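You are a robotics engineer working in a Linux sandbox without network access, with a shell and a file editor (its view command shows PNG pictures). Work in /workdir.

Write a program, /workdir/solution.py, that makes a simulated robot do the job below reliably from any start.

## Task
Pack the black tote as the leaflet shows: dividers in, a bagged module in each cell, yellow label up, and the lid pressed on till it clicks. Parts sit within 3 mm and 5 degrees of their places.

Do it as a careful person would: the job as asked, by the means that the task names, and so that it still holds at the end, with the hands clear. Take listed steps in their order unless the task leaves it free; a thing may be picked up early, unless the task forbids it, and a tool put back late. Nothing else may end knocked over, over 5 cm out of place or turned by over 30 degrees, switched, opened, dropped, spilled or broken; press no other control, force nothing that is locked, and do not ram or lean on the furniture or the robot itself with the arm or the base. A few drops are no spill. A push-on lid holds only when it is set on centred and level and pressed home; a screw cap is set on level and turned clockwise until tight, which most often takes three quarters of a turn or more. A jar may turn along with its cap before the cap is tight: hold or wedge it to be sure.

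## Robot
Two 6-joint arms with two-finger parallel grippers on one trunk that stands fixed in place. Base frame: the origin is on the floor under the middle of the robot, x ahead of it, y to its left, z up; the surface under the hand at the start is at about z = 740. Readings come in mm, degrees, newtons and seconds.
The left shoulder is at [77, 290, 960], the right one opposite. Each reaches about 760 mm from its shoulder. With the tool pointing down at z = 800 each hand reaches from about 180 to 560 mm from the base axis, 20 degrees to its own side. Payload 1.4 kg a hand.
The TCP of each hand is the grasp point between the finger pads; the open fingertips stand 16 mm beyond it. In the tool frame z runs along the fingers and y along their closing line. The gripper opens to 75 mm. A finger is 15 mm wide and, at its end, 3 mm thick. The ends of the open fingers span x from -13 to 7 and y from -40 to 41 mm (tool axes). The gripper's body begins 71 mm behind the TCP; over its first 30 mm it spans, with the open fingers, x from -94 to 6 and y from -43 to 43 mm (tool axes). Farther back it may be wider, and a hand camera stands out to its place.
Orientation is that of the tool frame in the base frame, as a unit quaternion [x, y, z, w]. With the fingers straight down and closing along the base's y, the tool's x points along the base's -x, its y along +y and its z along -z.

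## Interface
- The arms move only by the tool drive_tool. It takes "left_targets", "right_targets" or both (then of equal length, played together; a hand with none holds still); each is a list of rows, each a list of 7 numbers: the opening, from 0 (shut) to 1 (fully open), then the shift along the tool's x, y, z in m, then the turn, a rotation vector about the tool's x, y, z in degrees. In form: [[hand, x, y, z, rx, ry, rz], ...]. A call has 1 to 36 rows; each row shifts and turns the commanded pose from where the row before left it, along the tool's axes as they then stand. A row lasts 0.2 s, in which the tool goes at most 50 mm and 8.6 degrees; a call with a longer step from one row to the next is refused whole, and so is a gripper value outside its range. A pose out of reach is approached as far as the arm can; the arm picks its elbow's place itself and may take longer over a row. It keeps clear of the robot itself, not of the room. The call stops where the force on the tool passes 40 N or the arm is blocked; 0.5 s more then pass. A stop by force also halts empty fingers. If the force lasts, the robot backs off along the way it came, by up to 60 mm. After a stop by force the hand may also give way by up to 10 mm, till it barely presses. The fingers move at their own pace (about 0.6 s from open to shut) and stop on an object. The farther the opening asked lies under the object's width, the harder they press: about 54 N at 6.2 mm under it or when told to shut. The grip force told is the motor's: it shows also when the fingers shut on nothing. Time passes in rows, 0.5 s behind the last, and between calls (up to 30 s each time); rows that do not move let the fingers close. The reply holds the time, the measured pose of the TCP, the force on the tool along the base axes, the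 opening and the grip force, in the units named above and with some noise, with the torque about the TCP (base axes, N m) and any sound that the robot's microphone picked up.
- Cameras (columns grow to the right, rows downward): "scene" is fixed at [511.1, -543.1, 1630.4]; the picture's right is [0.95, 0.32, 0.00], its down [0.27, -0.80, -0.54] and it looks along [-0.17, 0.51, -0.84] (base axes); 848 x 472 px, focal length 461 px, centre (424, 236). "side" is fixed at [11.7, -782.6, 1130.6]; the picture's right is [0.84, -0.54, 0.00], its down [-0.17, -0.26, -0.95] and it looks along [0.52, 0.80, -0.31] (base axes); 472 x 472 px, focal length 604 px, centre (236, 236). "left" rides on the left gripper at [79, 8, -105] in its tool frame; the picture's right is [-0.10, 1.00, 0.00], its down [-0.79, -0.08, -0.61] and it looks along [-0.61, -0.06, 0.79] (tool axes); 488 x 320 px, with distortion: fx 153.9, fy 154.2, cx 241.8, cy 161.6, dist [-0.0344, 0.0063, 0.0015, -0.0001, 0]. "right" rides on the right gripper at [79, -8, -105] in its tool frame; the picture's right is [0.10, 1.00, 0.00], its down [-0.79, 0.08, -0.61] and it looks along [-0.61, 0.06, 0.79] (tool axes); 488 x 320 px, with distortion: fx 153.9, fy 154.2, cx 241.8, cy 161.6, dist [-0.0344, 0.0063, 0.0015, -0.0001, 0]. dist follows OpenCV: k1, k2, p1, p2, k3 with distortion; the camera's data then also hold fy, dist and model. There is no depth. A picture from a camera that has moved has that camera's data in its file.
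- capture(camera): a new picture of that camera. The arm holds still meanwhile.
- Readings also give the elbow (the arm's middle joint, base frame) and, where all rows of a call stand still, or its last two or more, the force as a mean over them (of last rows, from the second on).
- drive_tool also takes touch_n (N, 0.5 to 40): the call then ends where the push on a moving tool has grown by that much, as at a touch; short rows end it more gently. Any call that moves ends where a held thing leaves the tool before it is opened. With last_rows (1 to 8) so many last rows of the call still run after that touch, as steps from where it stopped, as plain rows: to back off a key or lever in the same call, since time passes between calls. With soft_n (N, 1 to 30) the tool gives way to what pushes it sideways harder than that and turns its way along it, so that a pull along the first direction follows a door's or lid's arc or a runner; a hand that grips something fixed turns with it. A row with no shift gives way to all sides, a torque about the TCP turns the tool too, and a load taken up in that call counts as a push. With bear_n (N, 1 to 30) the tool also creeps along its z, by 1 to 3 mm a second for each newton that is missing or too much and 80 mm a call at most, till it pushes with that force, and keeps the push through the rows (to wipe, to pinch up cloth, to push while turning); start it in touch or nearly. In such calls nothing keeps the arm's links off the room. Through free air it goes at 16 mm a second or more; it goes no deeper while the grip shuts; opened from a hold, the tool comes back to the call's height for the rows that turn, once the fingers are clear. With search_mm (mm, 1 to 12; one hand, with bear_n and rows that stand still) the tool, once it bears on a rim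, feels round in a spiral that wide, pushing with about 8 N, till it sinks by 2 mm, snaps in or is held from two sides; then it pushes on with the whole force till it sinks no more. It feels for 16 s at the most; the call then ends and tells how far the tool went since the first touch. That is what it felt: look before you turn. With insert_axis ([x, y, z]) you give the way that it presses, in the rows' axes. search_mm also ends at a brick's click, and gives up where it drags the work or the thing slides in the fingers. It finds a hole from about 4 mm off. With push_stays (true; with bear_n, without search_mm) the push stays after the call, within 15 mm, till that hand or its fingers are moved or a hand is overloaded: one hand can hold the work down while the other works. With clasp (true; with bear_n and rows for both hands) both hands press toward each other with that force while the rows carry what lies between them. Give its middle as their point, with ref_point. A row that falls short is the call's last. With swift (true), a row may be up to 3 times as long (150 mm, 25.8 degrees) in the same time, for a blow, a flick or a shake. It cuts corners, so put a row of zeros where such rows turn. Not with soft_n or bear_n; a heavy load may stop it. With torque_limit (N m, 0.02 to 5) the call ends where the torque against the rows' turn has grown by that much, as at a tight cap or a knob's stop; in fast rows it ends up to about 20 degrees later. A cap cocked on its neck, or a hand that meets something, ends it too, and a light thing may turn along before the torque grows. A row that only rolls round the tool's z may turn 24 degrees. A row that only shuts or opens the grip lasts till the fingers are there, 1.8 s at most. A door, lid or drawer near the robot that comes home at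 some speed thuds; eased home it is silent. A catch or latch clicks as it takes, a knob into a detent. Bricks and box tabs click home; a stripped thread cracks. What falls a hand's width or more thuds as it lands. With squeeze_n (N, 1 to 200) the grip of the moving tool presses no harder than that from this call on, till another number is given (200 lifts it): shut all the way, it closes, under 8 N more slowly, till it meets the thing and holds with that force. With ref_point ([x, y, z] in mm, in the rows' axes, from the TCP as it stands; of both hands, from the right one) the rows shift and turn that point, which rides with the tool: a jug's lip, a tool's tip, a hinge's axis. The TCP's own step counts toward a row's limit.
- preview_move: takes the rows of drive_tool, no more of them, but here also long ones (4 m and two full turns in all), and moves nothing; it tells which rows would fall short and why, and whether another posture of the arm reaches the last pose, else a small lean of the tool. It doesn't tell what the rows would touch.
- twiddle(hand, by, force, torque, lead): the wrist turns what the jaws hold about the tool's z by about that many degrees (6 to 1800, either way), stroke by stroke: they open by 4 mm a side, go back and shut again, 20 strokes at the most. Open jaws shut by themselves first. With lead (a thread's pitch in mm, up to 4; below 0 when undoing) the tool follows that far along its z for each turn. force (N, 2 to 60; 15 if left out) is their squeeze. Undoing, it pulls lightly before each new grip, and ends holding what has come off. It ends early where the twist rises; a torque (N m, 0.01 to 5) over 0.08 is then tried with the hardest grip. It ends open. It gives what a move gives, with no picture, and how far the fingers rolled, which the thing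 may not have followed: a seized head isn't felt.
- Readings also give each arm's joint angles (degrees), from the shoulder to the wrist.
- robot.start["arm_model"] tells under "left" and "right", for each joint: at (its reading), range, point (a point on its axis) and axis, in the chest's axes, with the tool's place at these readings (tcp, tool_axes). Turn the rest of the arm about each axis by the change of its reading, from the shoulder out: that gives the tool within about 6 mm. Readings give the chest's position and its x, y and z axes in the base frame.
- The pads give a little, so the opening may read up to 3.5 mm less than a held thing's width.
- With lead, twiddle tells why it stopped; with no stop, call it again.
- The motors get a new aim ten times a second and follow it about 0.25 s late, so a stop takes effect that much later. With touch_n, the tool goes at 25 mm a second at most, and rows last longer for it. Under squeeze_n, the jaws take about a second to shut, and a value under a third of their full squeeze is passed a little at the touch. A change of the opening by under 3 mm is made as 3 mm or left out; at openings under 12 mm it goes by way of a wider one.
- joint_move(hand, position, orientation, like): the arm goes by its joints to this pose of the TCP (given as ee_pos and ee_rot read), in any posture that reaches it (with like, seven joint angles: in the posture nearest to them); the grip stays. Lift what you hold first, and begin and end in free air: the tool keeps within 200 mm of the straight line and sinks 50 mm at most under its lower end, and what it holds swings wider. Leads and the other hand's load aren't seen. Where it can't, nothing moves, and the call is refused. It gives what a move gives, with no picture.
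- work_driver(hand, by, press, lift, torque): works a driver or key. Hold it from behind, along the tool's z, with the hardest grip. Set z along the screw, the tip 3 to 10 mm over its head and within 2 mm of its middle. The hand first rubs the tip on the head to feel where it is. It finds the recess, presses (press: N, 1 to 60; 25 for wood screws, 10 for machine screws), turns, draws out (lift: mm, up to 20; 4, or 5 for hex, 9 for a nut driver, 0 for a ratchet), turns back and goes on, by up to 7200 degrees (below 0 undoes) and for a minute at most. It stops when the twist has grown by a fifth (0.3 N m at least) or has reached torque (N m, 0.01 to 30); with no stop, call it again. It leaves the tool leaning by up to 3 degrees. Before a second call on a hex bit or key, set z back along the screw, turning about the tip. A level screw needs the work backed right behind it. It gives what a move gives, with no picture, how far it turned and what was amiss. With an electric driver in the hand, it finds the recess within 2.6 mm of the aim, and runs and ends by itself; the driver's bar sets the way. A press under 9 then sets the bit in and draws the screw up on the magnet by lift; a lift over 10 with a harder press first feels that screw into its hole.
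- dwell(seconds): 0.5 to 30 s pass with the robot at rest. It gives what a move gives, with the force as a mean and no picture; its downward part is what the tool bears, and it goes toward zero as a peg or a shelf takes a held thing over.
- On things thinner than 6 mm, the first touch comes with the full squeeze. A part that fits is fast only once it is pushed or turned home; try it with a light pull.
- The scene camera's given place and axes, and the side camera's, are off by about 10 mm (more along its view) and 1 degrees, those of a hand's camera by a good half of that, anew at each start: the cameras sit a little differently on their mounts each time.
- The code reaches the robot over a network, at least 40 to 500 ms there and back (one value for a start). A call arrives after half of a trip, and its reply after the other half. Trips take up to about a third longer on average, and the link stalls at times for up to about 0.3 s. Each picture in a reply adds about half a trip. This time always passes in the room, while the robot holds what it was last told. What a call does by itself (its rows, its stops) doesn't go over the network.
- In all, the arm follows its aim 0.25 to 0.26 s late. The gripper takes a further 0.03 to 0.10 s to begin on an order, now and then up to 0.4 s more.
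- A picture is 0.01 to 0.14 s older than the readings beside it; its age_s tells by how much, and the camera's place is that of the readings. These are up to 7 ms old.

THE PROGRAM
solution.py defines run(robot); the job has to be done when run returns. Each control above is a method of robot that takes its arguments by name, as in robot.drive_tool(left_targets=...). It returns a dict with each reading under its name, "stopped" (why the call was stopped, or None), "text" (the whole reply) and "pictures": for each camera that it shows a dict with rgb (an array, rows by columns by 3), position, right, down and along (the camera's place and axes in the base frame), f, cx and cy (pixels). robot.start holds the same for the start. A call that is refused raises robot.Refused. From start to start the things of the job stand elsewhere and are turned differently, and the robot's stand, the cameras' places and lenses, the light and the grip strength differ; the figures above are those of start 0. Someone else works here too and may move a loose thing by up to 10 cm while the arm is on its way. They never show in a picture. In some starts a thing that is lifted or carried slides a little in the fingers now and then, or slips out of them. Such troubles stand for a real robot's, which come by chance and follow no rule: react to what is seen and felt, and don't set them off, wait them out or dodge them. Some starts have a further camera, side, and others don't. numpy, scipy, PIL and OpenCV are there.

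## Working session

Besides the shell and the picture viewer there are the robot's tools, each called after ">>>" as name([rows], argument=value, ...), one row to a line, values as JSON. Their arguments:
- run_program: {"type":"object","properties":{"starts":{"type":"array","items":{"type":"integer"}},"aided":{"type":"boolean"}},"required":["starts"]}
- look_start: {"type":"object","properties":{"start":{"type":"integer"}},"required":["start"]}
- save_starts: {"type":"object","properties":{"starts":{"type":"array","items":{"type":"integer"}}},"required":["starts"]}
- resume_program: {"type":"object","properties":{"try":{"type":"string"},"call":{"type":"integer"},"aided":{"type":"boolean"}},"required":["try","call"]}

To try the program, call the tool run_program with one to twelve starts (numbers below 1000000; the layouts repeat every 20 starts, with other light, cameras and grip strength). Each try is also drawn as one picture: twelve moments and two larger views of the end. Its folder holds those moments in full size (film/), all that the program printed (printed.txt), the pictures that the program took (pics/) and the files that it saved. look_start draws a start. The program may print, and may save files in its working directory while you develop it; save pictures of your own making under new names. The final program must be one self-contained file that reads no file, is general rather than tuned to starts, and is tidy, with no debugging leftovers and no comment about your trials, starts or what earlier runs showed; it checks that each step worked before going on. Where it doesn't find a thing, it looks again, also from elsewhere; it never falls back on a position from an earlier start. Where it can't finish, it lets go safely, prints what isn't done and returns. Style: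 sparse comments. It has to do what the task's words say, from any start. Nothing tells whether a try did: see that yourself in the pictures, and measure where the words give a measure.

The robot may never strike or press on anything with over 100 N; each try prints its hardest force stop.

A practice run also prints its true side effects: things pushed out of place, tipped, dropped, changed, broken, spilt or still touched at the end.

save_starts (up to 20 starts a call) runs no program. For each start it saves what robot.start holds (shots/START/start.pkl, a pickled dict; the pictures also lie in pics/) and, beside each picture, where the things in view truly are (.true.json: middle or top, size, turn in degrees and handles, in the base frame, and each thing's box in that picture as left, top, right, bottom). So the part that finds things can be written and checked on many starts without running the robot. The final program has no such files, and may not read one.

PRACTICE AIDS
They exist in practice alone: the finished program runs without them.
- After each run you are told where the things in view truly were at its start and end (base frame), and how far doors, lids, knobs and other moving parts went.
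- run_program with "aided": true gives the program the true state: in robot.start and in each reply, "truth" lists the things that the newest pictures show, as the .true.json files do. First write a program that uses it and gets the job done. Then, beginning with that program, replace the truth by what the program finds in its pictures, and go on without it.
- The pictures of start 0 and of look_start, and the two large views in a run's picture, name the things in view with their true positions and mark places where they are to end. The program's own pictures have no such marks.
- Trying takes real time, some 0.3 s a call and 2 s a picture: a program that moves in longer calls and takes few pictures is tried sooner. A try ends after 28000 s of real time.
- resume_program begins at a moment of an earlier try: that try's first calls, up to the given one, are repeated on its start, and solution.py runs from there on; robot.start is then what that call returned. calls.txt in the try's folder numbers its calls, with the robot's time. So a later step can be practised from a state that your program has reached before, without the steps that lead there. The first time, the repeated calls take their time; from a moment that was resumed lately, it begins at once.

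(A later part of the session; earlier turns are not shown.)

>>> run_program(starts=[601,603,605,607,609,611,613,615,617,619,629,637], aided=false)

```text
start 601: the program ran to its end; ended at 1251 s after 678 calls; force stops 0; side effects: none; picture: runs/063_start601/film.png
truly, at the start (base frame, mm): short divider middle [321.0, 191.0, 772.0], turned -100.0 degrees; long divider middle [360.0, 184.0, 772.0], turned -100.0 degrees; long divider middle [395.0, 178.0, 772.0], turned -100.0 degrees; long divider middle [431.0, 172.0, 772.0], turned -100.0 degrees; bagged module middle [262.0, -396.0, 774.0], turned -74.0 degrees; bagged module middle [314.0, -381.0, 774.0], turned -74.0 degrees; bagged module middle [366.0, -366.0, 774.0], turned -74.0 degrees; bagged module middle [418.0, -350.0, 774.0], turned -74.0 degrees; bagged module middle [292.0, -496.0, 774.0], turned -74.0 degrees; bagged module middle [344.0, -481.0, 774.0], turned -74.0 degrees; bagged module middle [395.0, -465.0, 774.0], turned -74.0 degrees; bagged module middle [447.0, -450.0, 774.0], turned -74.0 degrees; blue lid middle [243.0, -150.0, 758.0], turned -90.0 degrees; bag holder middle [355.0, -423.0, 747.0], turned -74.0 degrees; divider holder middle [376.0, 182.0, 751.0], turned -100.0 degrees; black tote middle [430.0, -120.0, 777.0], turned -90.0 degrees
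truly, at the end (base frame, mm): short divider middle [430.0, -120.0, 773.0], turned 180.0 degrees; long divider middle [461.0, -121.0, 773.0], turned -90.0 degrees; long divider middle [400.0, -120.0, 773.0], turned -90.0 degrees; long divider middle [430.0, -121.0, 773.0], turned -90.0 degrees; bagged module middle [384.0, -75.0, 776.0], turned -90.0 degrees; bagged module middle [414.0, -75.0, 776.0], turned -89.0 degrees; bagged module middle [446.0, -76.0, 776.0], turned -90.0 degrees; bagged module middle [476.0, -75.0, 776.0], turned -90.0 degrees; bagged module middle [384.0, -166.0, 776.0], turned -90.0 degrees; bagged module middle [415.0, -166.0, 776.0], turned -90.0 degrees; bagged module middle [447.0, -166.0, 776.0], turned -89.0 degrees; bagged module middle [479.0, -166.0, 776.0], turned -90.0 degrees; blue lid middle [430.0, -121.0, 821.0], turned -90.0 degrees; bag holder middle [355.0, -423.0, 747.0], turned -73.0 degrees; scrap tray middle [345.0, 550.0, 754.0], turned -93.0 degrees; divider holder middle [376.0, 182.0, 751.0], turned -100.0 degrees
the left arm was stopped on its way; trying again
The tote is packed and its lid has clicked.

start 603: the program ran to its end; ended at 1003 s after 650 calls; force stops 0; side effects: none; picture: runs/063_start603/film.png
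truly, at the start (base frame, mm): short divider middle [346.0, 248.0, 772.0], turned -88.0 degrees; long divider middle [385.0, 250.0, 772.0], turned -88.0 degrees; long divider middle [421.0, 251.0, 772.0], turned -88.0 degrees; long divider middle [457.0, 253.0, 772.0], turned -88.0 degrees; bagged module middle [258.0, -309.0, 774.0], turned -82.0 degrees; bagged module middle [311.0, -301.0, 774.0], turned -82.0 degrees; bagged module middle [365.0, -294.0, 774.0], turned -82.0 degrees; bagged module middle [418.0, -286.0, 774.0], turned -82.0 degrees; bagged module middle [273.0, -412.0, 774.0], turned -82.0 degrees; bagged module middle [326.0, -404.0, 774.0], turned -82.0 degrees; bagged module middle [380.0, -397.0, 774.0], turned -82.0 degrees; bagged module middle [433.0, -389.0, 774.0], turned -82.0 degrees; blue lid middle [247.0, -106.0, 758.0], turned -97.0 degrees; bag holder middle [346.0, -349.0, 747.0], turned -82.0 degrees; black tote middle [430.0, -70.0, 777.0], turned -90.0 degrees; divider holder middle [402.0, 251.0, 751.0], turned -88.0 degrees
truly, at the end (base frame, mm): short divider middle [430.0, -71.0, 773.0], turned -1.0 degrees; long divider middle [399.0, -71.0, 773.0], turned -90.0 degrees; long divider middle [430.0, -71.0, 773.0], turned -90.0 degrees; long divider middle [461.0, -72.0, 773.0], turned -90.0 degrees; bagged module middle [384.0, -25.0, 776.0], turned -91.0 degrees; bagged module middle [414.0, -25.0, 776.0], turned -90.0 degrees; bagged module middle [445.0, -26.0, 776.0], turned -90.0 degrees; bagged module middle [478.0, -26.0, 776.0], turned -91.0 degrees; bagged module middle [382.0, -117.0, 776.0], turned -90.0 degrees; bagged module middle [414.0, -115.0, 776.0], turned -91.0 degrees; bagged module middle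 [445.0, -115.0, 776.0], turned -90.0 degrees; bagged module middle [475.0, -116.0, 776.0], turned -91.0 degrees; blue lid middle [430.0, -71.0, 821.0], turned -91.0 degrees; bag holder middle [345.0, -349.0, 747.0], turned -82.0 degrees; divider holder middle [402.0, 251.0, 751.0], turned -88.0 degrees; scrap tray middle [345.0, 600.0, 754.0], turned -93.0 degrees
The tote is packed and its lid has clicked.

start 605: the program ran to its end; ended at 1298 s after 719 calls; force stops 0; side effects: none; picture: runs/063_start605/film.png
truly, at the start (base frame, mm): short divider middle [348.0, 100.0, 772.0], turned -75.0 degrees; long divider middle [385.0, 110.0, 772.0], turned -75.0 degrees; long divider middle [420.0, 119.0, 772.0], turned -75.0 degrees; long divider middle [455.0, 128.0, 772.0], turned -75.0 degrees; bagged module middle [347.0, -375.0, 774.0], turned -75.0 degrees; bagged module middle [399.0, -361.0, 774.0], turned -75.0 degrees; bagged module middle [451.0, -347.0, 774.0], turned -75.0 degrees; bagged module middle [503.0, -332.0, 774.0], turned -75.0 degrees; bagged module middle [374.0, -476.0, 774.0], turned -75.0 degrees; bagged module middle [426.0, -461.0, 774.0], turned -75.0 degrees; bagged module middle [479.0, -447.0, 774.0], turned -75.0 degrees; bagged module middle [531.0, -433.0, 774.0], turned -75.0 degrees; blue lid middle [298.0, -147.0, 758.0], turned 81.0 degrees; scrap tray middle [395.0, 550.0, 754.0], turned -93.0 degrees; divider holder middle [402.0, 114.0, 751.0], turned -75.0 degrees; bag holder middle [439.0, -404.0, 747.0], turned -75.0 degrees
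truly, at the end (base frame, mm): short divider middle [480.0, -121.0, 773.0], turned -179.0 degrees; long divider middle [510.0, -120.0, 773.0], turned -90.0 degrees; long divider middle [479.0, -121.0, 773.0], turned -90.0 degrees; long divider middle [449.0, -121.0, 773.0], turned -90.0 degrees; bagged module middle [433.0, -75.0, 776.0], turned -90.0 degrees; bagged module middle [463.0, -75.0, 776.0], turned -89.0 degrees; bagged module middle [495.0, -75.0, 776.0], turned -89.0 degrees; bagged module middle [524.0, -75.0, 776.0], turned -90.0 degrees; bagged module middle [435.0, -166.0, 776.0], turned -90.0 degrees; bagged module middle [465.0, -165.0, 776.0], turned -90.0 degrees; bagged module middle [495.0, -165.0, 776.0], turned -90.0 degrees; bagged module middle [527.0, -166.0, 776.0], turned -90.0 degrees; blue lid middle [480.0, -121.0, 821.0], turned 90.0 degrees; bag holder middle [439.0, -404.0, 747.0], turned -75.0 degrees; scrap tray middle [395.0, 550.0, 754.0], turned -93.0 degrees; divider holder middle [402.0, 114.0, 751.0], turned -75.0 degrees
The tote is packed and its lid has clicked.

start 607: the program ran to its end; ended at 1119 s after 695 calls; force stops 0; side effects: none; picture: runs/063_start607/film.png
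truly, at the start (base frame, mm): short divider middle [350.0, 227.0, 772.0], turned -67.0 degrees; long divider middle [386.0, 242.0, 772.0], turned -67.0 degrees; long divider middle [419.0, 257.0, 772.0], turned -67.0 degrees; long divider middle [452.0, 271.0, 772.0], turned -67.0 degrees; bagged module middle [329.0, -246.0, 774.0], turned -125.0 degrees; bagged module middle [373.0, -278.0, 774.0], turned -125.0 degrees; bagged module middle [417.0, -309.0, 774.0], turned -125.0 degrees; bagged module middle [461.0, -340.0, 774.0], turned -125.0 degrees; bagged module middle [269.0, -331.0, 774.0], turned -125.0 degrees; bagged module middle [313.0, -362.0, 774.0], turned -125.0 degrees; bagged module middle [357.0, -394.0, 774.0], turned -125.0 degrees; bagged module middle [401.0, -425.0, 774.0], turned -125.0 degrees; blue lid middle [253.0, -31.0, 758.0], turned -89.0 degrees; bag holder middle [365.0, -336.0, 747.0], turned -125.0 degrees; black tote middle [430.0, -20.0, 777.0], turned -90.0 degrees; divider holder middle [402.0, 249.0, 751.0], turned -67.0 degrees
truly, at the end (base frame, mm): short divider middle [430.0, -20.0, 773.0], turned 0.0 degrees; long divider middle [461.0, -21.0, 773.0], turned -90.0 degrees; long divider middle [429.0, -20.0, 773.0], turned -90.0 degrees; long divider middle [398.0, -21.0, 773.0], turned -91.0 degrees; bagged module middle [477.0, 24.0, 776.0], turned -90.0 degrees; bagged module middle [445.0, 25.0, 776.0], turned -91.0 degrees; bagged module middle [414.0, 25.0, 776.0], turned -90.0 degrees; bagged module middle [383.0, 25.0, 776.0], turned -92.0 degrees; bagged module middle [477.0, -65.0, 776.0], turned -91.0 degrees; bagged module middle [444.0, -64.0, 776.0], turned -90.0 degrees; bagged module middle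 [413.0, -64.0, 776.0], turned -89.0 degrees; bagged module middle [382.0, -65.0, 776.0], turned -90.0 degrees; blue lid middle [430.0, -20.0, 821.0], turned -90.0 degrees; bag holder middle [365.0, -335.0, 747.0], turned -125.0 degrees; divider holder middle [402.0, 249.0, 751.0], turned -67.0 degrees; scrap tray middle [345.0, 650.0, 754.0], turned -93.0 degrees
the module does not go in; trying again
The tote is packed and its lid has clicked.

start 609: the program ran to its end; ended at 1502 s after 865 calls; force stops 0; side effects: none; picture: runs/063_start609/film.png
truly, at the start (base frame, mm): short divider middle [357.0, 298.0, 772.0], turned -109.0 degrees; long divider middle [394.0, 285.0, 772.0], turned -109.0 degrees; long divider middle [428.0, 273.0, 772.0], turned -109.0 degrees; long divider middle [462.0, 262.0, 772.0], turned -109.0 degrees; bagged module middle [444.0, -199.0, 774.0], turned -119.0 degrees; bagged module middle [491.0, -226.0, 774.0], turned -119.0 degrees; bagged module middle [538.0, -252.0, 774.0], turned -119.0 degrees; bagged module middle [586.0, -278.0, 774.0], turned -119.0 degrees; bagged module middle [393.0, -290.0, 774.0], turned -119.0 degrees; bagged module middle [440.0, -316.0, 774.0], turned -119.0 degrees; bagged module middle [487.0, -343.0, 774.0], turned -119.0 degrees; bagged module middle [535.0, -369.0, 774.0], turned -119.0 degrees; blue lid middle [356.0, 31.0, 758.0], turned -89.0 degrees; divider holder middle [410.0, 280.0, 751.0], turned -109.0 degrees; bag holder middle [489.0, -284.0, 747.0], turned -119.0 degrees; scrap tray middle [445.0, 700.0, 754.0], turned -93.0 degrees
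truly, at the end (base frame, mm): short divider middle [530.0, 30.0, 773.0], turned 179.0 degrees; long divider middle [499.0, 30.0, 773.0], turned -90.0 degrees; long divider middle [531.0, 30.0, 773.0], turned -91.0 degrees; long divider middle [561.0, 29.0, 773.0], turned -91.0 degrees; bagged module middle [577.0, 74.0, 776.0], turned -91.0 degrees; bagged module middle [514.0, 75.0, 776.0], turned -90.0 degrees; bagged module middle [483.0, 77.0, 776.0], turned -91.0 degrees; bagged module middle [547.0, -14.0, 776.0], turned -91.0 degrees; bagged module middle [547.0, 73.0, 776.0], turned -91.0 degrees; bagged module middle [574.0, -15.0, 776.0], turned -91.0 degrees; bagged module middle [514.0, -15.0, 776.0], turned -91.0 degrees; bagged module middle [483.0, -15.0, 776.0], turned 90.0 degrees; blue lid middle [530.0, 30.0, 821.0], turned -90.0 degrees; divider holder middle [410.0, 280.0, 751.0], turned -109.0 degrees; bag holder middle [489.0, -284.0, 747.0], turned -119.0 degrees; scrap tray middle [445.0, 700.0, 754.0], turned -93.0 degrees
the module does not go in; trying again
the module slipped out; trying again
the module slipped out; trying again
The tote is packed and its lid has clicked.

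start 611: the program ran to its end; ended at 1300 s after 668 calls; force stops 0; side effects: none; picture: runs/063_start611/film.png
truly, at the start (base frame, mm): short divider middle [353.0, 228.0, 772.0], turned -56.0 degrees; long divider middle [386.0, 250.0, 772.0], turned -56.0 degrees; long divider middle [416.0, 270.0, 772.0], turned -56.0 degrees; long divider middle [446.0, 290.0, 772.0], turned -56.0 degrees; bagged module middle [241.0, -243.0, 774.0], turned -104.0 degrees; bagged module middle [294.0, -256.0, 774.0], turned -104.0 degrees; bagged module middle [346.0, -269.0, 774.0], turned -104.0 degrees; bagged module middle [399.0, -282.0, 774.0], turned -104.0 degrees; bagged module middle [216.0, -344.0, 774.0], turned -104.0 degrees; bagged module middle [269.0, -357.0, 774.0], turned -104.0 degrees; bagged module middle [321.0, -370.0, 774.0], turned -104.0 degrees; bagged module middle [374.0, -383.0, 774.0], turned -104.0 degrees; blue lid middle [265.0, -26.0, 758.0], turned -79.0 degrees; bag holder middle [308.0, -313.0, 747.0], turned -104.0 degrees; black tote middle [430.0, -20.0, 777.0], turned -90.0 degrees; divider holder middle [400.0, 259.0, 751.0], turned -56.0 degrees
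truly, at the end (base frame, mm): short divider middle [431.0, -20.0, 773.0], turned 0.0 degrees; long divider middle [462.0, -19.0, 773.0], turned -90.0 degrees; long divider middle [431.0, -20.0, 773.0], turned -90.0 degrees; long divider middle [400.0, -19.0, 773.0], turned -90.0 degrees; bagged module middle [384.0, 25.0, 776.0], turned -90.0 degrees; bagged module middle [415.0, 25.0, 776.0], turned -90.0 degrees; bagged module middle [446.0, 25.0, 776.0], turned -90.0 degrees; bagged module middle [476.0, 25.0, 776.0], turned -90.0 degrees; bagged module middle [384.0, -64.0, 776.0], turned -90.0 degrees; bagged module middle [415.0, -64.0, 776.0], turned -90.0 degrees; bagged module middle [445.0, -65.0, 776.0], turned -90.0 degrees; bagged module middle [477.0, -65.0, 776.0], turned -91.0 degrees; blue lid middle [430.0, -20.0, 821.0], turned -90.0 degrees; bag holder middle [307.0, -313.0, 747.0], turned -104.0 degrees; divider holder middle [400.0, 259.0, 751.0], turned -56.0 degrees; scrap tray middle [345.0, 650.0, 754.0], turned -93.0 degrees
The tote is packed and its lid has clicked.

start 613: the program ran to its end; ended at 1320 s after 695 calls; force stops 0; side effects: none; picture: runs/063_start613/film.png
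truly, at the start (base frame, mm): short divider middle [418.0, 358.0, 772.0], turned -124.0 degrees; long divider middle [451.0, 337.0, 772.0], turned -124.0 degrees; long divider middle [480.0, 317.0, 772.0], turned -124.0 degrees; long divider middle [510.0, 297.0, 772.0], turned -124.0 degrees; bagged module middle [362.0, -199.0, 774.0], turned -75.0 degrees; bagged module middle [414.0, -185.0, 774.0], turned -75.0 degrees; bagged module middle [466.0, -170.0, 774.0], turned -75.0 degrees; bagged module middle [518.0, -156.0, 774.0], turned -75.0 degrees; bagged module middle [389.0, -299.0, 774.0], turned -75.0 degrees; bagged module middle [441.0, -285.0, 774.0], turned -75.0 degrees; bagged module middle [493.0, -271.0, 774.0], turned -75.0 degrees; bagged module middle [545.0, -256.0, 774.0], turned -75.0 degrees; blue lid middle [306.0, 57.0, 758.0], turned -96.0 degrees; black tote middle [480.0, 30.0, 777.0], turned -90.0 degrees; bag holder middle [453.0, -228.0, 747.0], turned -75.0 degrees; divider holder middle [464.0, 327.0, 751.0], turned -124.0 degrees
truly, at the end (base frame, mm): short divider middle [480.0, 29.0, 773.0], turned 180.0 degrees; long divider middle [449.0, 29.0, 773.0], turned -90.0 degrees; long divider middle [480.0, 30.0, 773.0], turned -90.0 degrees; long divider middle [512.0, 29.0, 773.0], turned -90.0 degrees; bagged module middle [527.0, 75.0, 776.0], turned -90.0 degrees; bagged module middle [496.0, 74.0, 776.0], turned -90.0 degrees; bagged module middle [434.0, 75.0, 776.0], turned -91.0 degrees; bagged module middle [465.0, 74.0, 776.0], turned -90.0 degrees; bagged module middle [433.0, -15.0, 776.0], turned -89.0 degrees; bagged module middle [495.0, -15.0, 776.0], turned -90.0 degrees; bagged module middle [526.0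, -15.0, 776.0], turned -90.0 degrees; bagged module middle [464.0, -15.0, 776.0], turned -90.0 degrees; blue lid middle [480.0, 30.0, 821.0], turned -90.0 degrees; divider holder middle [465.0, 327.0, 751.0], turned -124.0 degrees; bag holder middle [453.0, -228.0, 747.0], turned -75.0 degrees
The tote is packed and its lid has clicked.

start 615: the program ran to its end; ended at 1418 s after 693 calls; force stops 0; side effects: none; picture: runs/063_start615/film.png
truly, at the start (base frame, mm): short divider middle [302.0, 237.0, 772.0], turned -99.0 degrees; long divider middle [340.0, 231.0, 772.0], turned -99.0 degrees; long divider middle [376.0, 226.0, 772.0], turned -99.0 degrees; long divider middle [411.0, 220.0, 772.0], turned -99.0 degrees; bagged module middle [391.0, -214.0, 774.0], turned -82.0 degrees; bagged module middle [444.0, -207.0, 774.0], turned -82.0 degrees; bagged module middle [498.0, -199.0, 774.0], turned -82.0 degrees; bagged module middle [551.0, -192.0, 774.0], turned -82.0 degrees; bagged module middle [405.0, -317.0, 774.0], turned -82.0 degrees; bagged module middle [458.0, -310.0, 774.0], turned -82.0 degrees; bagged module middle [512.0, -302.0, 774.0], turned -82.0 degrees; bagged module middle [565.0, -295.0, 774.0], turned -82.0 degrees; blue lid middle [302.0, -6.0, 758.0], turned -83.0 degrees; divider holder middle [357.0, 229.0, 751.0], turned -99.0 degrees; black tote middle [480.0, -20.0, 777.0], turned -90.0 degrees; bag holder middle [478.0, -255.0, 747.0], turned -82.0 degrees
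truly, at the end (base frame, mm): short divider middle [479.0, -20.0, 773.0], turned 0.0 degrees; long divider middle [448.0, -21.0, 773.0], turned -90.0 degrees; long divider middle [480.0, -21.0, 773.0], turned -90.0 degrees; long divider middle [510.0, -20.0, 773.0], turned -90.0 degrees; bagged module middle [525.0, 24.0, 776.0], turned -91.0 degrees; bagged module middle [432.0, 25.0, 776.0], turned -90.0 degrees; bagged module middle [463.0, 24.0, 776.0], turned -90.0 degrees; bagged module middle [494.0, 24.0, 776.0], turned -90.0 degrees; bagged module middle [433.0, -66.0, 776.0], turned -90.0 degrees; bagged module middle [463.0, -65.0, 776.0], turned -90.0 degrees; bagged module middle [525.0, -65.0, 776.0], turned -90.0 degrees; bagged module middle [495.0, -65.0, 776.0], turned -90.0 degrees; blue lid middle [479.0, -21.0, 821.0], turned -90.0 degrees; divider holder middle [357.0, 229.0, 751.0], turned -99.0 degrees; bag holder middle [478.0, -255.0, 747.0], turned -82.0 degrees; scrap tray middle [395.0, 650.0, 754.0], turned -93.0 degrees
The tote is packed and its lid has clicked.

start 617: the program ran to its end; ended at 1494 s after 853 calls; force stops 0; side effects: none; picture: runs/063_start617/film.png
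truly, at the start (base frame, mm): short divider middle [488.0, 210.0, 772.0], turned -82.0 degrees; long divider middle [527.0, 216.0, 772.0], turned -82.0 degrees; long divider middle [562.0, 221.0, 772.0], turned -82.0 degrees; long divider middle [598.0, 227.0, 772.0], turned -82.0 degrees; bagged module middle [482.0, -366.0, 774.0], turned -79.0 degrees; bagged module middle [535.0, -356.0, 774.0], turned -79.0 degrees; bagged module middle [588.0, -346.0, 774.0], turned -79.0 degrees; bagged module middle [641.0, -336.0, 774.0], turned -79.0 degrees; bagged module middle [501.0, -468.0, 774.0], turned -79.0 degrees; bagged module middle [554.0, -458.0, 774.0], turned -79.0 degrees; bagged module middle [608.0, -448.0, 774.0], turned -79.0 degrees; bagged module middle [661.0, -438.0, 774.0], turned -79.0 degrees; blue lid middle [396.0, -69.0, 758.0], turned -83.0 degrees; scrap tray middle [495.0, 600.0, 754.0], turned -93.0 degrees; divider holder middle [543.0, 219.0, 751.0], turned -82.0 degrees; bag holder middle [571.0, -402.0, 747.0], turned -79.0 degrees
truly, at the end (base frame, mm): short divider middle [579.0, -70.0, 773.0], turned 0.0 degrees; long divider middle [579.0, -70.0, 773.0], turned -90.0 degrees; long divider middle [610.0, -70.0, 773.0], turned -90.0 degrees; long divider middle [549.0, -69.0, 773.0], turned -90.0 degrees; bagged module middle [564.0, -26.0, 776.0], turned -90.0 degrees; bagged module middle [597.0, -25.0, 776.0], turned 90.0 degrees; bagged module middle [626.0, -25.0, 776.0], turned 90.0 degrees; bagged module middle [596.0, -115.0, 776.0], turned 90.0 degrees; bagged module middle [563.0, -115.0, 776.0], turned 90.0 degrees; bagged module middle [533.0, -26.0, 776.0], turned 90.0 degrees; bagged module middle [627.0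, -115.0, 776.0], turned 90.0 degrees; bagged module middle [532.0, -116.0, 776.0], turned 89.0 degrees; blue lid middle [579.0, -71.0, 821.0], turned -90.0 degrees; scrap tray middle [495.0, 600.0, 754.0], turned -93.0 degrees; bag holder middle [571.0, -402.0, 747.0], turned -79.0 degrees; divider holder middle [543.0, 219.0, 751.0], turned -82.0 degrees
the divider holder has been moved; trying again
The tote is packed and its lid has clicked.

start 619: the program ran to its end; ended at 1190 s after 699 calls; force stops 0; side effects: none; picture: runs/063_start619/film.png
truly, at the start (base frame, mm): short divider middle [269.0, 283.0, 772.0], turned -89.0 degrees; long divider middle [308.0, 284.0, 772.0], turned -89.0 degrees; long divider middle [344.0, 284.0, 772.0], turned -89.0 degrees; long divider middle [380.0, 285.0, 772.0], turned -89.0 degrees; bagged module middle [346.0, -124.0, 774.0], turned -120.0 degrees; bagged module middle [393.0, -151.0, 774.0], turned -120.0 degrees; bagged module middle [439.0, -178.0, 774.0], turned -120.0 degrees; bagged module middle [486.0, -205.0, 774.0], turned -120.0 degrees; bagged module middle [294.0, -214.0, 774.0], turned -120.0 degrees; bagged module middle [341.0, -241.0, 774.0], turned -120.0 degrees; bagged module middle [388.0, -268.0, 774.0], turned -120.0 degrees; bagged module middle [434.0, -295.0, 774.0], turned -120.0 degrees; blue lid middle [283.0, 61.0, 758.0], turned -89.0 degrees; divider holder middle [325.0, 284.0, 751.0], turned -89.0 degrees; bag holder middle [390.0, -210.0, 747.0], turned -120.0 degrees; black tote middle [480.0, 80.0, 777.0], turned -90.0 degrees
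truly, at the end (base frame, mm): short divider middle [481.0, 79.0, 773.0], turned 0.0 degrees; long divider middle [449.0, 80.0, 773.0], turned -90.0 degrees; long divider middle [481.0, 79.0, 773.0], turned -90.0 degrees; long divider middle [512.0, 80.0, 773.0], turned -90.0 degrees; bagged module middle [528.0, 124.0, 776.0], turned -90.0 degrees; bagged module middle [465.0, 123.0, 776.0], turned -90.0 degrees; bagged module middle [435.0, 125.0, 776.0], turned -90.0 degrees; bagged module middle [497.0, 37.0, 776.0], turned -90.0 degrees; bagged module middle [496.0, 124.0, 776.0], turned -90.0 degrees; bagged module middle [526.0, 34.0, 776.0], turned -90.0 degrees; bagged module middle [465.0, 36.0, 776.0], turned -90.0 degrees; bagged module middle [433.0, 35.0, 776.0], turned -90.0 degrees; blue lid middle [481.0, 80.0, 821.0], turned -90.0 degrees; divider holder middle [325.0, 284.0, 751.0], turned -89.0 degrees; bag holder middle [390.0, -210.0, 747.0], turned -120.0 degrees
The tote is packed and its lid has clicked.

start 629: the program ran to its end; ended at 1426 s after 804 calls; force stops 0; side effects: none; picture: runs/063_start629/film.png
truly, at the start (base frame, mm): short divider middle [357.0, 298.0, 772.0], turned -109.0 degrees; long divider middle [394.0, 285.0, 772.0], turned -109.0 degrees; long divider middle [428.0, 273.0, 772.0], turned -109.0 degrees; long divider middle [462.0, 262.0, 772.0], turned -109.0 degrees; bagged module middle [444.0, -199.0, 774.0], turned -119.0 degrees; bagged module middle [491.0, -226.0, 774.0], turned -119.0 degrees; bagged module middle [538.0, -252.0, 774.0], turned -119.0 degrees; bagged module middle [586.0, -278.0, 774.0], turned -119.0 degrees; bagged module middle [393.0, -290.0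, 774.0], turned -119.0 degrees; bagged module middle [440.0, -316.0, 774.0], turned -119.0 degrees; bagged module middle [487.0, -343.0, 774.0], turned -119.0 degrees; bagged module middle [535.0, -369.0, 774.0], turned -119.0 degrees; blue lid middle [356.0, 31.0, 758.0], turned -89.0 degrees; divider holder middle [410.0, 280.0, 751.0], turned -109.0 degrees; scrap tray middle [445.0, 700.0, 754.0], turned -93.0 degrees; bag holder middle [489.0, -284.0, 747.0], turned -119.0 degrees
truly, at the end (base frame, mm): short divider middle [529.0, 30.0, 773.0], turned 180.0 degrees; long divider middle [498.0, 30.0, 773.0], turned -90.0 degrees; long divider middle [530.0, 30.0, 773.0], turned -90.0 degrees; long divider middle [560.0, 29.0, 773.0], turned -90.0 degrees; bagged module middle [575.0, 71.0, 776.0], turned -92.0 degrees; bagged module middle [514.0, 74.0, 776.0], turned -91.0 degrees; bagged module middle [482.0, 76.0, 776.0], turned -91.0 degrees; bagged module middle [544.0, -13.0, 776.0], turned -90.0 degrees; bagged module middle [546.0, 72.0, 776.0], turned -90.0 degrees; bagged module middle [575.0, -15.0, 776.0], turned -90.0 degrees; bagged module middle [513.0, -15.0, 776.0], turned -91.0 degrees; bagged module middle [482.0, -15.0, 776.0], turned -90.0 degrees; blue lid middle [529.0, 30.0, 821.0], turned -90.0 degrees; divider holder middle [410.0, 280.0, 751.0], turned -109.0 degrees; bag holder middle [489.0, -284.0, 747.0], turned -119.0 degrees; scrap tray middle [445.0, 700.0, 754.0], turned -93.0 degrees
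Packed, but measured to be over 3 mm or 5 degrees off: 2 x module

start 637: the program ran to its end; ended at 1387 s after 787 calls; force stops 0; side effects: none; picture: runs/063_start637/film.png
truly, at the start (base frame, mm): short divider middle [488.0, 210.0, 772.0], turned -82.0 degrees; long divider middle [527.0, 216.0, 772.0], turned -82.0 degrees; long divider middle [562.0, 221.0, 772.0], turned -82.0 degrees; long divider middle [598.0, 227.0, 772.0], turned -82.0 degrees; bagged module middle [482.0, -366.0, 774.0], turned -79.0 degrees; bagged module middle [535.0, -356.0, 774.0], turned -79.0 degrees; bagged module middle [588.0, -346.0, 774.0], turned -79.0 degrees; bagged module middle [641.0, -336.0, 774.0], turned -79.0 degrees; bagged module middle [501.0, -468.0, 774.0], turned -79.0 degrees; bagged module middle [554.0, -458.0, 774.0], turned -79.0 degrees; bagged module middle [608.0, -448.0, 774.0], turned -79.0 degrees; bagged module middle [661.0, -438.0, 774.0], turned -79.0 degrees; blue lid middle [396.0, -69.0, 758.0], turned -83.0 degrees; scrap tray middle [495.0, 600.0, 754.0], turned -93.0 degrees; divider holder middle [543.0, 219.0, 751.0], turned -82.0 degrees; bag holder middle [571.0, -402.0, 747.0], turned -79.0 degrees
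truly, at the end (base frame, mm): short divider middle [580.0, -70.0, 773.0], turned 0.0 degrees; long divider middle [580.0, -70.0, 773.0], turned -90.0 degrees; long divider middle [610.0, -70.0, 773.0], turned -90.0 degrees; long divider middle [549.0, -70.0, 773.0], turned -90.0 degrees; bagged module middle [564.0, -26.0, 776.0], turned -90.0 degrees; bagged module middle [593.0, -25.0, 776.0], turned 90.0 degrees; bagged module middle [623.0, -27.0, 776.0], turned 89.0 degrees; bagged module middle [596.0, -114.0, 776.0], turned 90.0 degrees; bagged module middle [563.0, -114.0, 776.0], turned 90.0 degrees; bagged module middle [533.0, -25.0, 776.0], turned 90.0 degrees; bagged module middle [625.0, -115.0, 776.0], turned 90.0 degrees; bagged module middle [533.0, -115.0, 776.0], turned 91.0 degrees; blue lid middle [580.0, -70.0, 821.0], turned -90.0 degrees; scrap tray middle [495.0, 600.0, 754.0], turned -93.0 degrees; bag holder middle [571.0, -402.0, 747.0], turned -79.0 degrees; divider holder middle [543.0, 219.0, 751.0], turned -82.0 degrees
Packed, but measured to be over 3 mm or 5 degrees off: 1 x module
```

```bash
cd /workdir && cat dev/enter.py dev/measure.py && python3 dev/enter.py > ends/063.txt <<'EOF'
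601 | 430 -120 180 | 461 -121 -90, 400 -120 -90, 430 -121 -90 | 384 -75 -90, 414 -75 -89, 446 -76 -90, 476 -75 -90, 384 -166 -90, 415 -166 -90, 447 -166 -89, 479 -166 -90 | 430 -121 -90
603 | 430 -71 -1 | 399 -71 -90, 430 -71 -90, 461 -72 -90 | 384 -25 -91, 414 -25 -90, 445 -26 -90, 478 -26 -91, 382 -117 -90, 414 -115 -91, 445 -115 -90, 475 -116 -91 | 430 -71 -91
605 | 480 -121 -179 | 510 -120 -90, 479 -121 -90, 449 -121 -90 | 433 -75 -90, 463 -75 -89, 495 -75 -89, 524 -75 -90, 435 -166 -90, 465 -165 -90, 495 -165 -90, 527 -166 -90 | 480 -121 90
607 | 430 -20 0 | 461 -21 -90, 429 -20 -90, 398 -21 -91 | 477 24 -90, 445 25 -91, 414 25 -90, 383 25 -92, 477 -65 -91, 444 -64 -90, 413 -64 -89, 382 -65 -90 | 430 -20 -90
609 | 530 30 179 | 499 30 -90, 531 30 -91, 561 29 -91 | 577 74 -91, 514 75 -90, 483 77 -91, 547 -14 -91, 547 73 -91, 574 -15 -91, 514 -15 -91, 483 -15 90 | 530 30 -90
611 | 431 -20 0 | 462 -19 -90, 431 -20 -90, 400 -19 -90 | 384 25 -90, 415 25 -90, 446 25 -90, 476 25 -90, 384 -64 -90, 415 -64 -90, 445 -65 -90, 477 -65 -91 | 430 -20 -90
613 | 480 29 180 | 449 29 -90, 480 30 -90, 512 29 -90 | 527 75 -90, 496 74 -90, 434 75 -91, 465 74 -90, 433 -15 -89, 495 -15 -90, 526 -15 -90, 464 -15 -90 | 480 30 -90
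615 | 479 -20 0 | 448 -21 -90, 480 -21 -90, 510 -20 -90 | 525 24 -91, 432 25 -90, 463 24 -90, 494 24 -90, 433 -66 -90, 463 -65 -90, 525 -65 -90, 495 -65 -90 | 479 -21 -90
617 | 579 -70 0 | 579 -70 -90, 610 -70 -90, 549 -69 -90 | 564 -26 -90, 597 -25 90, 626 -25 90, 596 -115 90, 563 -115 90, 533 -26 90, 627 -115 90, 532 -116 89 | 579 -71 -90
619 | 481 79 0 | 449 80 -90, 481 79 -90, 512 80 -90 | 528 124 -90, 465 123 -90, 435 125 -90, 497 37 -90, 496 124 -90, 526 34 -90, 465 36 -90, 433 35 -90 | 481 80 -90
629 | 529 30 180 | 498 30 -90, 530 30 -90, 560 29 -90 | 575 71 -92, 514 74 -91, 482 76 -91, 544 -13 -90, 546 72 -90, 575 -15 -90, 513 -15 -91, 482 -15 -90 | 529 30 -90
637 | 580 -70 0 | 580 -70 -90, 610 -70 -90, 549 -70 -90 | 564 -26 -90, 593 -25 90, 623 -27 89, 596 -114 90, 563 -114 90, 533 -25 90, 625 -115 90, 533 -115 91 | 580 -70 -90
EOF
python3 dev/measure.py ends/063.txt
```

```text
"""stdin lines 'start | short | 3 longs | 8 modules | lid', each thing 'x y z turn', separated by commas -> end list format"""
import sys
for line in sys.stdin:
    if not line.strip(): continue
    start,*groups=line.split('|'); out=[]
    for name,z,g in zip(('short divider','long divider','bagged module','blue lid'),(773,773,776,821),groups):
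        for t in g.split(','):
            v=[float(a) for a in t.split()]
            if len(v)==3: v.insert(2,z)
            out.append(f'{name} middle [{v[0]}, {v[1]}, {v[2]}], turned {v[3]} degrees')
    print(start.strip(),'; '.join(out))
"""Deviation of each part from its place, from the 'truly, at the end' lists (whole mm)."""
import re, sys, numpy as np
for path in sys.argv[1:]:
    for line in open(path):
        start = line.split()[0]
        things = [(n.strip(), np.array([float(v) for v in p.split(',')]), float(a)) for n, p, a in
                  re.findall(r'([a-z ]+?) middle \[([^\]]+)\], turned (-?[\d.]+)', line)]
        lid = [p for n, p, a in things if n == 'blue lid'][0]
        short = [p for n, p, a in things if n == 'short divider'][0]
        longs = np.mean([p for n, p, a in things if n == 'long divider'], 0)
        c = (0.5 * lid + 0.25 * short + 0.25 * longs)[:2]
        places = {'short divider': [(0, 0, 773)], 'long divider': [(x, 0, 773) for x in (-31, 0, 31)], 'blue lid': [(0, 0, 821)],
                  'bagged module': [(x, y, 776) for x in (-46.5, -15.5, 15.5, 46.5) for y in (-44.5, 44.5)]}
        rows, used = [], set()
        for n, p, a in things:
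            if n in places:
                d = p - np.r_[c, 0] - np.array(places[n])
                k = np.linalg.norm(d, axis=1).argmin()
                used.add((n, k))
                yaw = abs((a - (0 if n[0] == 's' else 90) + 90) % 180 - 90)
                rows.append((np.linalg.norm(d[k]), yaw, n, d[k].round(1), places[n][k]))
        rows.sort(key=lambda r: -r[0])
        print(start, f'{len(used)}/13 places; worst {rows[0][0]:.1f} mm {rows[0][2]} {rows[0][3]} at {rows[0][4]}; next {rows[1][0]:.1f}; worst turn {max(r[1] for r in rows):.0f} deg')
601 13/13 places; worst 2.6 mm bagged module [ 2.4 -0.8  0. ] at (46.5, -44.5, 776); next 1.6; worst turn 1 deg
603 13/13 places; worst 2.1 mm bagged module [-1.5 -1.4  0. ] at (-46.5, -44.5, 776); next 1.7; worst turn 1 deg
605 13/13 places; worst 2.7 mm bagged module [-2.3  1.4  0. ] at (46.5, 44.5, 776); next 1.9; worst turn 1 deg
607 13/13 places; worst 1.5 mm bagged module [-1.3  0.7  0. ] at (15.5, -44.5, 776); next 1.5; worst turn 2 deg
609 13/13 places; worst 2.6 mm bagged module [-0.6  2.6  0. ] at (-46.5, 44.5, 776); next 2.6; worst turn 1 deg
611 13/13 places; worst 1.2 mm bagged module [-1.  -0.7  0. ] at (15.5, -44.5, 776); next 1.1; worst turn 1 deg
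613 13/13 places; worst 1.1 mm long divider [ 0.9 -0.6  0. ] at (31, 0, 773); next 1.0; worst turn 1 deg
615 13/13 places; worst 1.3 mm bagged module [-0.6  1.2  0. ] at (-46.5, 44.5, 776); next 1.0; worst turn 1 deg
617 13/13 places; worst 2.6 mm bagged module [2.4 0.9 0. ] at (15.5, 44.5, 776); next 1.7; worst turn 1 deg
619 13/13 places; worst 1.9 mm bagged module [0.6 1.8 0. ] at (15.5, -44.5, 776); next 1.8; worst turn 0 deg
629 13/13 places; worst 3.5 mm bagged module [-0.6 -3.4  0. ] at (46.5, 44.5, 776); next 2.8; worst turn 2 deg
637 13/13 places; worst 3.7 mm bagged module [-3.4 -1.5  0. ] at (46.5, 44.5, 776); next 2.5; worst turn 1 deg
```

View /workdir/runs/063_start629/film.png

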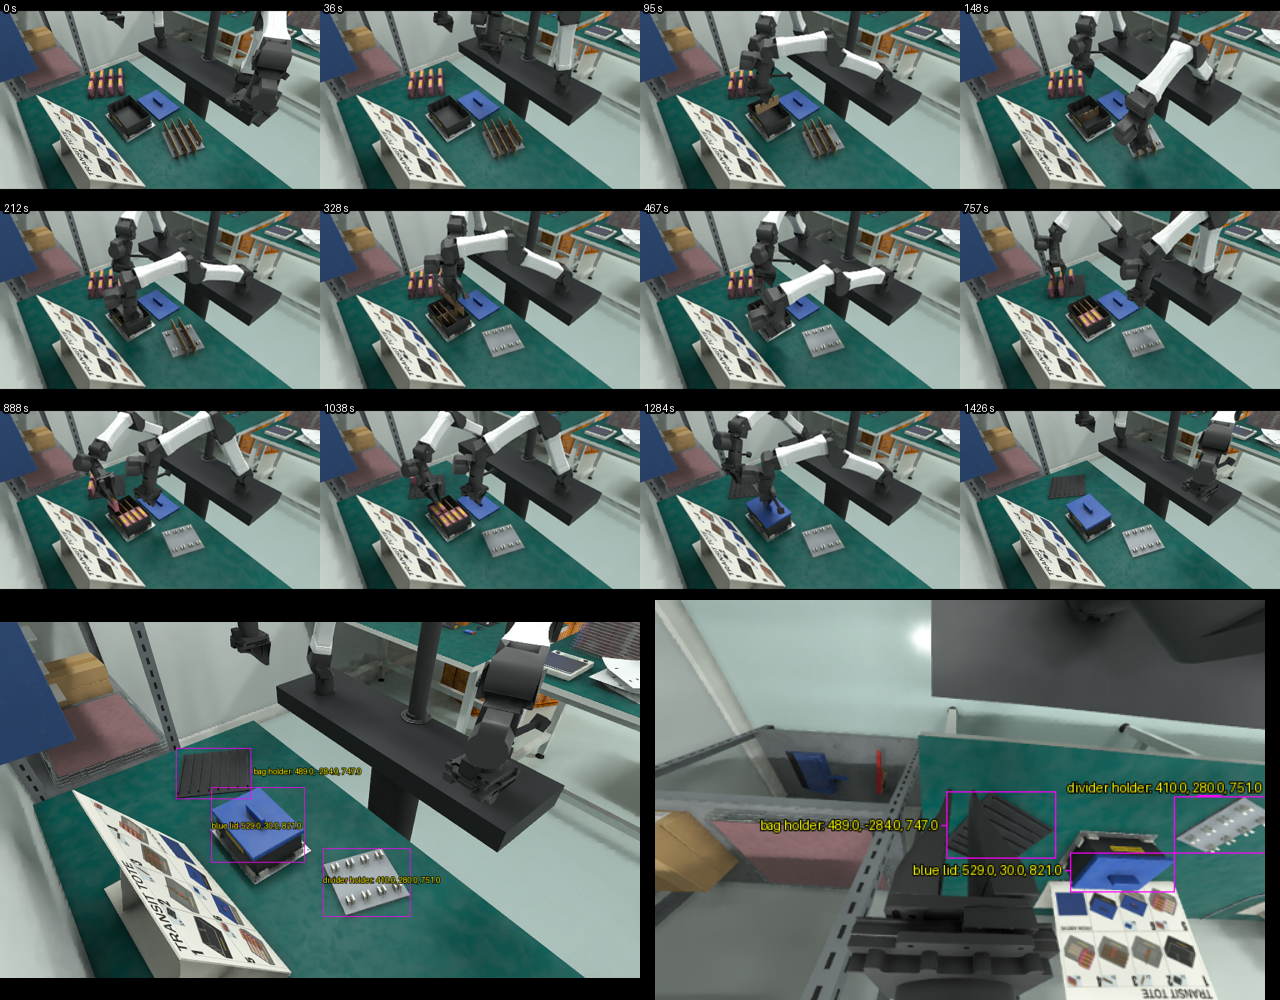

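```bash
cd /workdir; head -5 runs/063_start629/calls.txt | cut -c1-300; ls runs/063_start629 runs/063_start629/pics | head -20; awk 'NR>235 && NR<380' runs/063_start629/calls.txt | cut -c1-110
```

```text
1 2.3 s drive_tool
2 3.5 s dwell
3 3.6 s capture
4 5.7 s drive_tool
5 6.9 s dwell
runs/063_start629:
calls.txt
film
film.png
pics
printed.txt
solution.py

runs/063_start629/pics:
000_left.json
000_left.png
000_right.json
000_right.png
000_scene.json
000_scene.png
000_side.json
000_side.png
003_left.json
003_left.png
007_left.json
236 438.0 s dwell
237 438.2 s capture
238 438.5 s capture
239 443.2 s drive_tool
240 444.6 s drive_tool
241 445.9 s drive_tool
242 447.1 s dwell
243 447.2 s capture
244 447.5 s capture
245 451.9 s drive_tool
246 453.0 s drive_tool
247 454.1 s drive_tool
248 455.2 s drive_tool
249 456.3 s drive_tool
250 457.2 s drive_tool
251 458.4 s dwell
252 458.6 s capture
253 458.9 s capture
254 466.8 s drive_tool
255 468.1 s drive_tool
256 469.4 s drive_tool
257 470.6 s dwell
258 470.8 s capture
259 471.1 s capture
260 478.6 s drive_tool
261 479.9 s drive_tool
262 481.2 s drive_tool
263 482.5 s drive_tool
264 483.9 s drive_tool
265 485.0 s dwell
266 485.2 s capture
267 485.5 s capture
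268 493.1 s drive_tool
269 494.4 s drive_tool
270 495.7 s drive_tool
271 497.0 s drive_tool
272 498.3 s drive_tool
273 499.5 s dwell
274 499.7 s capture
275 500.0 s capture
276 507.6 s drive_tool
277 508.9 s drive_tool
278 510.1 s dwell
279 510.2 s capture
280 510.5 s capture
281 514.5 s drive_tool
282 515.9 s drive_tool
283 517.3 s drive_tool
284 518.5 s dwell
285 518.7 s capture
286 519.0 s capture
287 544.6 s drive_tool
288 551.7 s drive_tool
289 552.9 s dwell
290 553.1 s capture
291 555.7 s drive_tool
292 556.9 s dwell
293 557.1 s capture
294 560.0 s drive_tool
295 560.9 s drive_tool
296 561.8 s drive_tool
297 562.7 s drive_tool
298 563.6 s drive_tool
299 564.5 s drive_tool
300 566.7 s drive_tool
301 568.6 s drive_tool
302 572.8 s drive_tool
303 574.5 s dwell
304 578.0 s drive_tool
305 579.2 s dwell
306 579.4 s capture
307 579.6 s capture
308 584.6 s drive_tool
309 585.7 s drive_tool
310 586.9 s dwell
311 587.1 s capture
312 587.4 s capture
313 591.6 s drive_tool
314 592.8 s drive_tool
315 593.9 s drive_tool
316 595.0 s drive_tool
317 595.9 s drive_tool
318 596.8 s drive_tool
319 597.9 s dwell
320 598.1 s capture
321 598.4 s capture
322 603.8 s drive_tool
323 604.9 s drive_tool
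324 606.0 s drive_tool
325 606.9 s drive_tool
326 608.2 s drive_tool
327 609.5 s drive_tool
328 610.8 s drive_tool
329 612.1 s drive_tool
330 613.4 s drive_tool
331 614.6 s dwell
332 614.8 s capture
333 615.1 s capture
334 627.4 s drive_tool
335 628.6 s drive_tool
336 630.0 s drive_tool
337 631.2 s drive_tool
338 632.5 s drive_tool
339 633.7 s dwell
340 633.9 s capture
341 634.2 s capture
342 644.9 s drive_tool
343 646.0 s drive_tool
344 647.5 s drive_tool
345 648.6 s dwell
346 648.8 s capture
347 649.1 s capture
348 658.8 s drive_tool
349 662.3 s drive_tool
350 665.9 s drive_tool
351 668.7 s drive_tool
352 669.9 s dwell
353 670.1 s capture
354 675.1 s drive_tool
355 676.3 s dwell
356 676.5 s capture
357 680.5 s drive_tool
358 681.4 s drive_tool
359 682.3 s drive_tool
360 684.5 s drive_tool
361 686.4 s drive_tool
362 689.8 s drive_tool
363 691.4 s dwell
364 692.6 s dwell
365 692.8 s capture
366 693.1 s capture
367 700.4 s drive_tool
368 702.1 s dwell
369 703.2 s drive_tool
370 704.1 s drive_tool
371 705.3 s dwell
372 705.5 s capture
373 705.8 s capture
374 711.6 s drive_tool
375 712.7 s drive_tool
376 713.9 s drive_tool
377 715.0 s drive_tool
378 716.2 s dwell
379 716.3 s capture
```

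```bash
cd /workdir && python3 - <<'EOF'
import cv2, glob, numpy as np
def sheet(run, ns, out):
    ims=[]
    for n in ns:
        f=glob.glob(f'runs/{run}/pics/{n:03d}_*.png')[0]; im=cv2.imread(f)
        im=cv2.resize(im,None,fx=1.6,fy=1.6,interpolation=cv2.INTER_CUBIC); cv2.putText(im,f.split('/')[-1],(5,20),0,0.6,(0,255,255),2); ims.append(im)
    cv2.imwrite(out,np.vstack([np.hstack(ims[i:i+2]) for i in range(0,len(ims),2)]))
sheet('063_start629',[279,280,285,286],'tmp/s629.png')
EOF
awk 'NR>235 && NR<400' runs/063_start637/calls.txt | awk '{printf "%s:%s ", $1, substr($4,1,3)}'; ls runs/063_start637/pics | grep png | tr '\n' ' ' | cut -c1-1500
```

```text
236:dri 237:dri 238:dri 239:dwe 240:cap 241:cap 242:dri 243:dwe 244:dri 245:dri 246:dwe 247:dwe 248:cap 249:dri 250:dwe 251:cap 252:dri 253:dri 254:dri 255:dri 256:dri 257:dwe 258:dri 259:dwe 260:dri 261:dwe 262:cap 263:cap 264:dri 265:dwe 266:cap 267:cap 268:dri 269:dwe 270:cap 271:cap 272:dri 273:dri 274:dri 275:dri 276:dri 277:dri 278:dri 279:dwe 280:dri 281:dwe 282:cap 283:cap 284:dri 285:dri 286:dwe 287:cap 288:cap 289:dri 290:dri 291:dri 292:dri 293:dri 294:dri 295:dwe 296:cap 297:cap 298:dri 299:dri 300:dri 301:dri 302:dwe 303:cap 304:cap 305:dri 306:dri 307:dri 308:dri 309:dri 310:dwe 311:cap 312:cap 313:dri 314:dwe 315:cap 316:cap 317:dri 318:dri 319:dri 320:dwe 321:cap 322:cap 323:dri 324:dwe 325:dri 326:dri 327:dwe 328:cap 329:dri 330:dwe 331:cap 332:dri 333:dri 334:dri 335:dri 336:dri 337:dri 338:dwe 339:cap 340:cap 341:dri 342:dwe 343:cap 344:cap 345:dri 346:dwe 347:cap 348:cap 349:dri 350:dri 351:dri 352:dri 353:dri 354:dwe 355:dri 356:dwe 357:cap 358:cap 359:dri 360:dri 361:dwe 362:cap 363:cap 364:dri 365:dri 366:dri 367:dri 368:dri 369:dwe 370:cap 371:cap 372:dri 373:dri 374:dri 375:dri 376:dri 377:dri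 378:dwe 379:cap 380:cap 381:dri 382:dri 383:dri 384:dwe 385:cap 386:cap 387:dri 388:dri 389:dri 390:dwe 391:dri 392:dwe 393:cap 394:dri 395:dwe 396:cap 397:dri 398:dri 399:dri 000_left.png 000_right.png 000_scene.png 000_side.png 003_left.png 007_left.png 011_right.png 014_right.png 021_right.png 026_right.png 031_right.png 038_left.png 043_left.png 047_left.png 057_left.png 058_right.png 067_left.png 068_right.png 075_left.png 076_right.png 090_left.png 091_right.png 096_left.png 101_left.png 114_left.png 115_right.png 119_left.png 120_right.png 123_left.png 124_right.png 139_right.png 140_left.png 147_right.png 148_left.png 157_right.png 158_left.png 170_right.png 171_left.png 179_left.png 183_left.png 193_left.png 194_right.png 199_left.png 200_right.png 208_left.png 209_right.png 217_left.png 218_right.png 230_left.png 231_right.png 236_left.png 239_left.png 246_left.png 247_right.png 253_left.png 254_right.png 260_left.png 261_right.png 275_left.png 276_right.png 284_right.png 287_right.png 299_right.png 300_left.png 304_right.png 305_left.png 308_right.png 309_left.png 321_left.png 322_right.png 326_left.png 327_right.png 335_left.png 336_right.png 343_left.png 344_right.png 351_left.png 352_right.png 356_left.png 357_right.png 362_left.png 363_right.png 370_right.png 373_right.png 382_right.png 383_left.png 386_right.png 387_left.png 390_right.png 391_left.png 401_left.png 402_right.png 406_left.png 407_right.png 414_left.png 415_right.png 423_left.png 424_right.png 430_left.png 431_right.png 438_right.png 441_right.png 449_right.png 450_left.png 456_right.png 457_left.png 464_right.png 465_left.png 477_right.png 478_left.png 485_right.png 4Traceback (most recent call last):
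  File "<stdin>", line 8, in <module>
  File "<stdin>", line 5, in sheet
IndexError: list index out of range
```

View /workdir/tmp/s629.png

```text
The path /workdir/tmp/s629.png does not exist. Please provide a valid path.
```

```bash
cd /workdir && cat > dev/sheet.py <<'EOF'
"""sheet.py run out.png call numbers of captures..."""
import cv2, glob, sys, numpy as np
run,out,*ns=sys.argv[1:]
caps=[int(l.split()[0]) for l in open(f'/workdir/runs/{run}/calls.txt') if 'capture' in l]
pics=[f for f in sorted(glob.glob(f'/workdir/runs/{run}/pics/*.png'),key=lambda f:int(f.split('/')[-1].split('_')[0])) if '/000_' not in f]
assert len(caps)==len(pics),(len(caps),len(pics))
ims=[]
for n in map(int,ns):
    f=pics[caps.index(n)]; im=cv2.resize(cv2.imread(f),None,fx=1.6,fy=1.6,interpolation=cv2.INTER_CUBIC)
    cv2.putText(im,f'{n} '+f.split('/')[-1],(5,20),0,0.6,(0,255,255),2); ims.append(im)
cv2.imwrite(out,np.vstack([np.hstack(ims[i:i+2]) for i in range(0,len(ims),2)]))
EOF
python3 dev/sheet.py 063_start629 tmp/s629.png 279 280 285 286;  python3 dev/sheet.py 063_start637 tmp/s637.png 315 316 321 322
```

```text
(no output)
```

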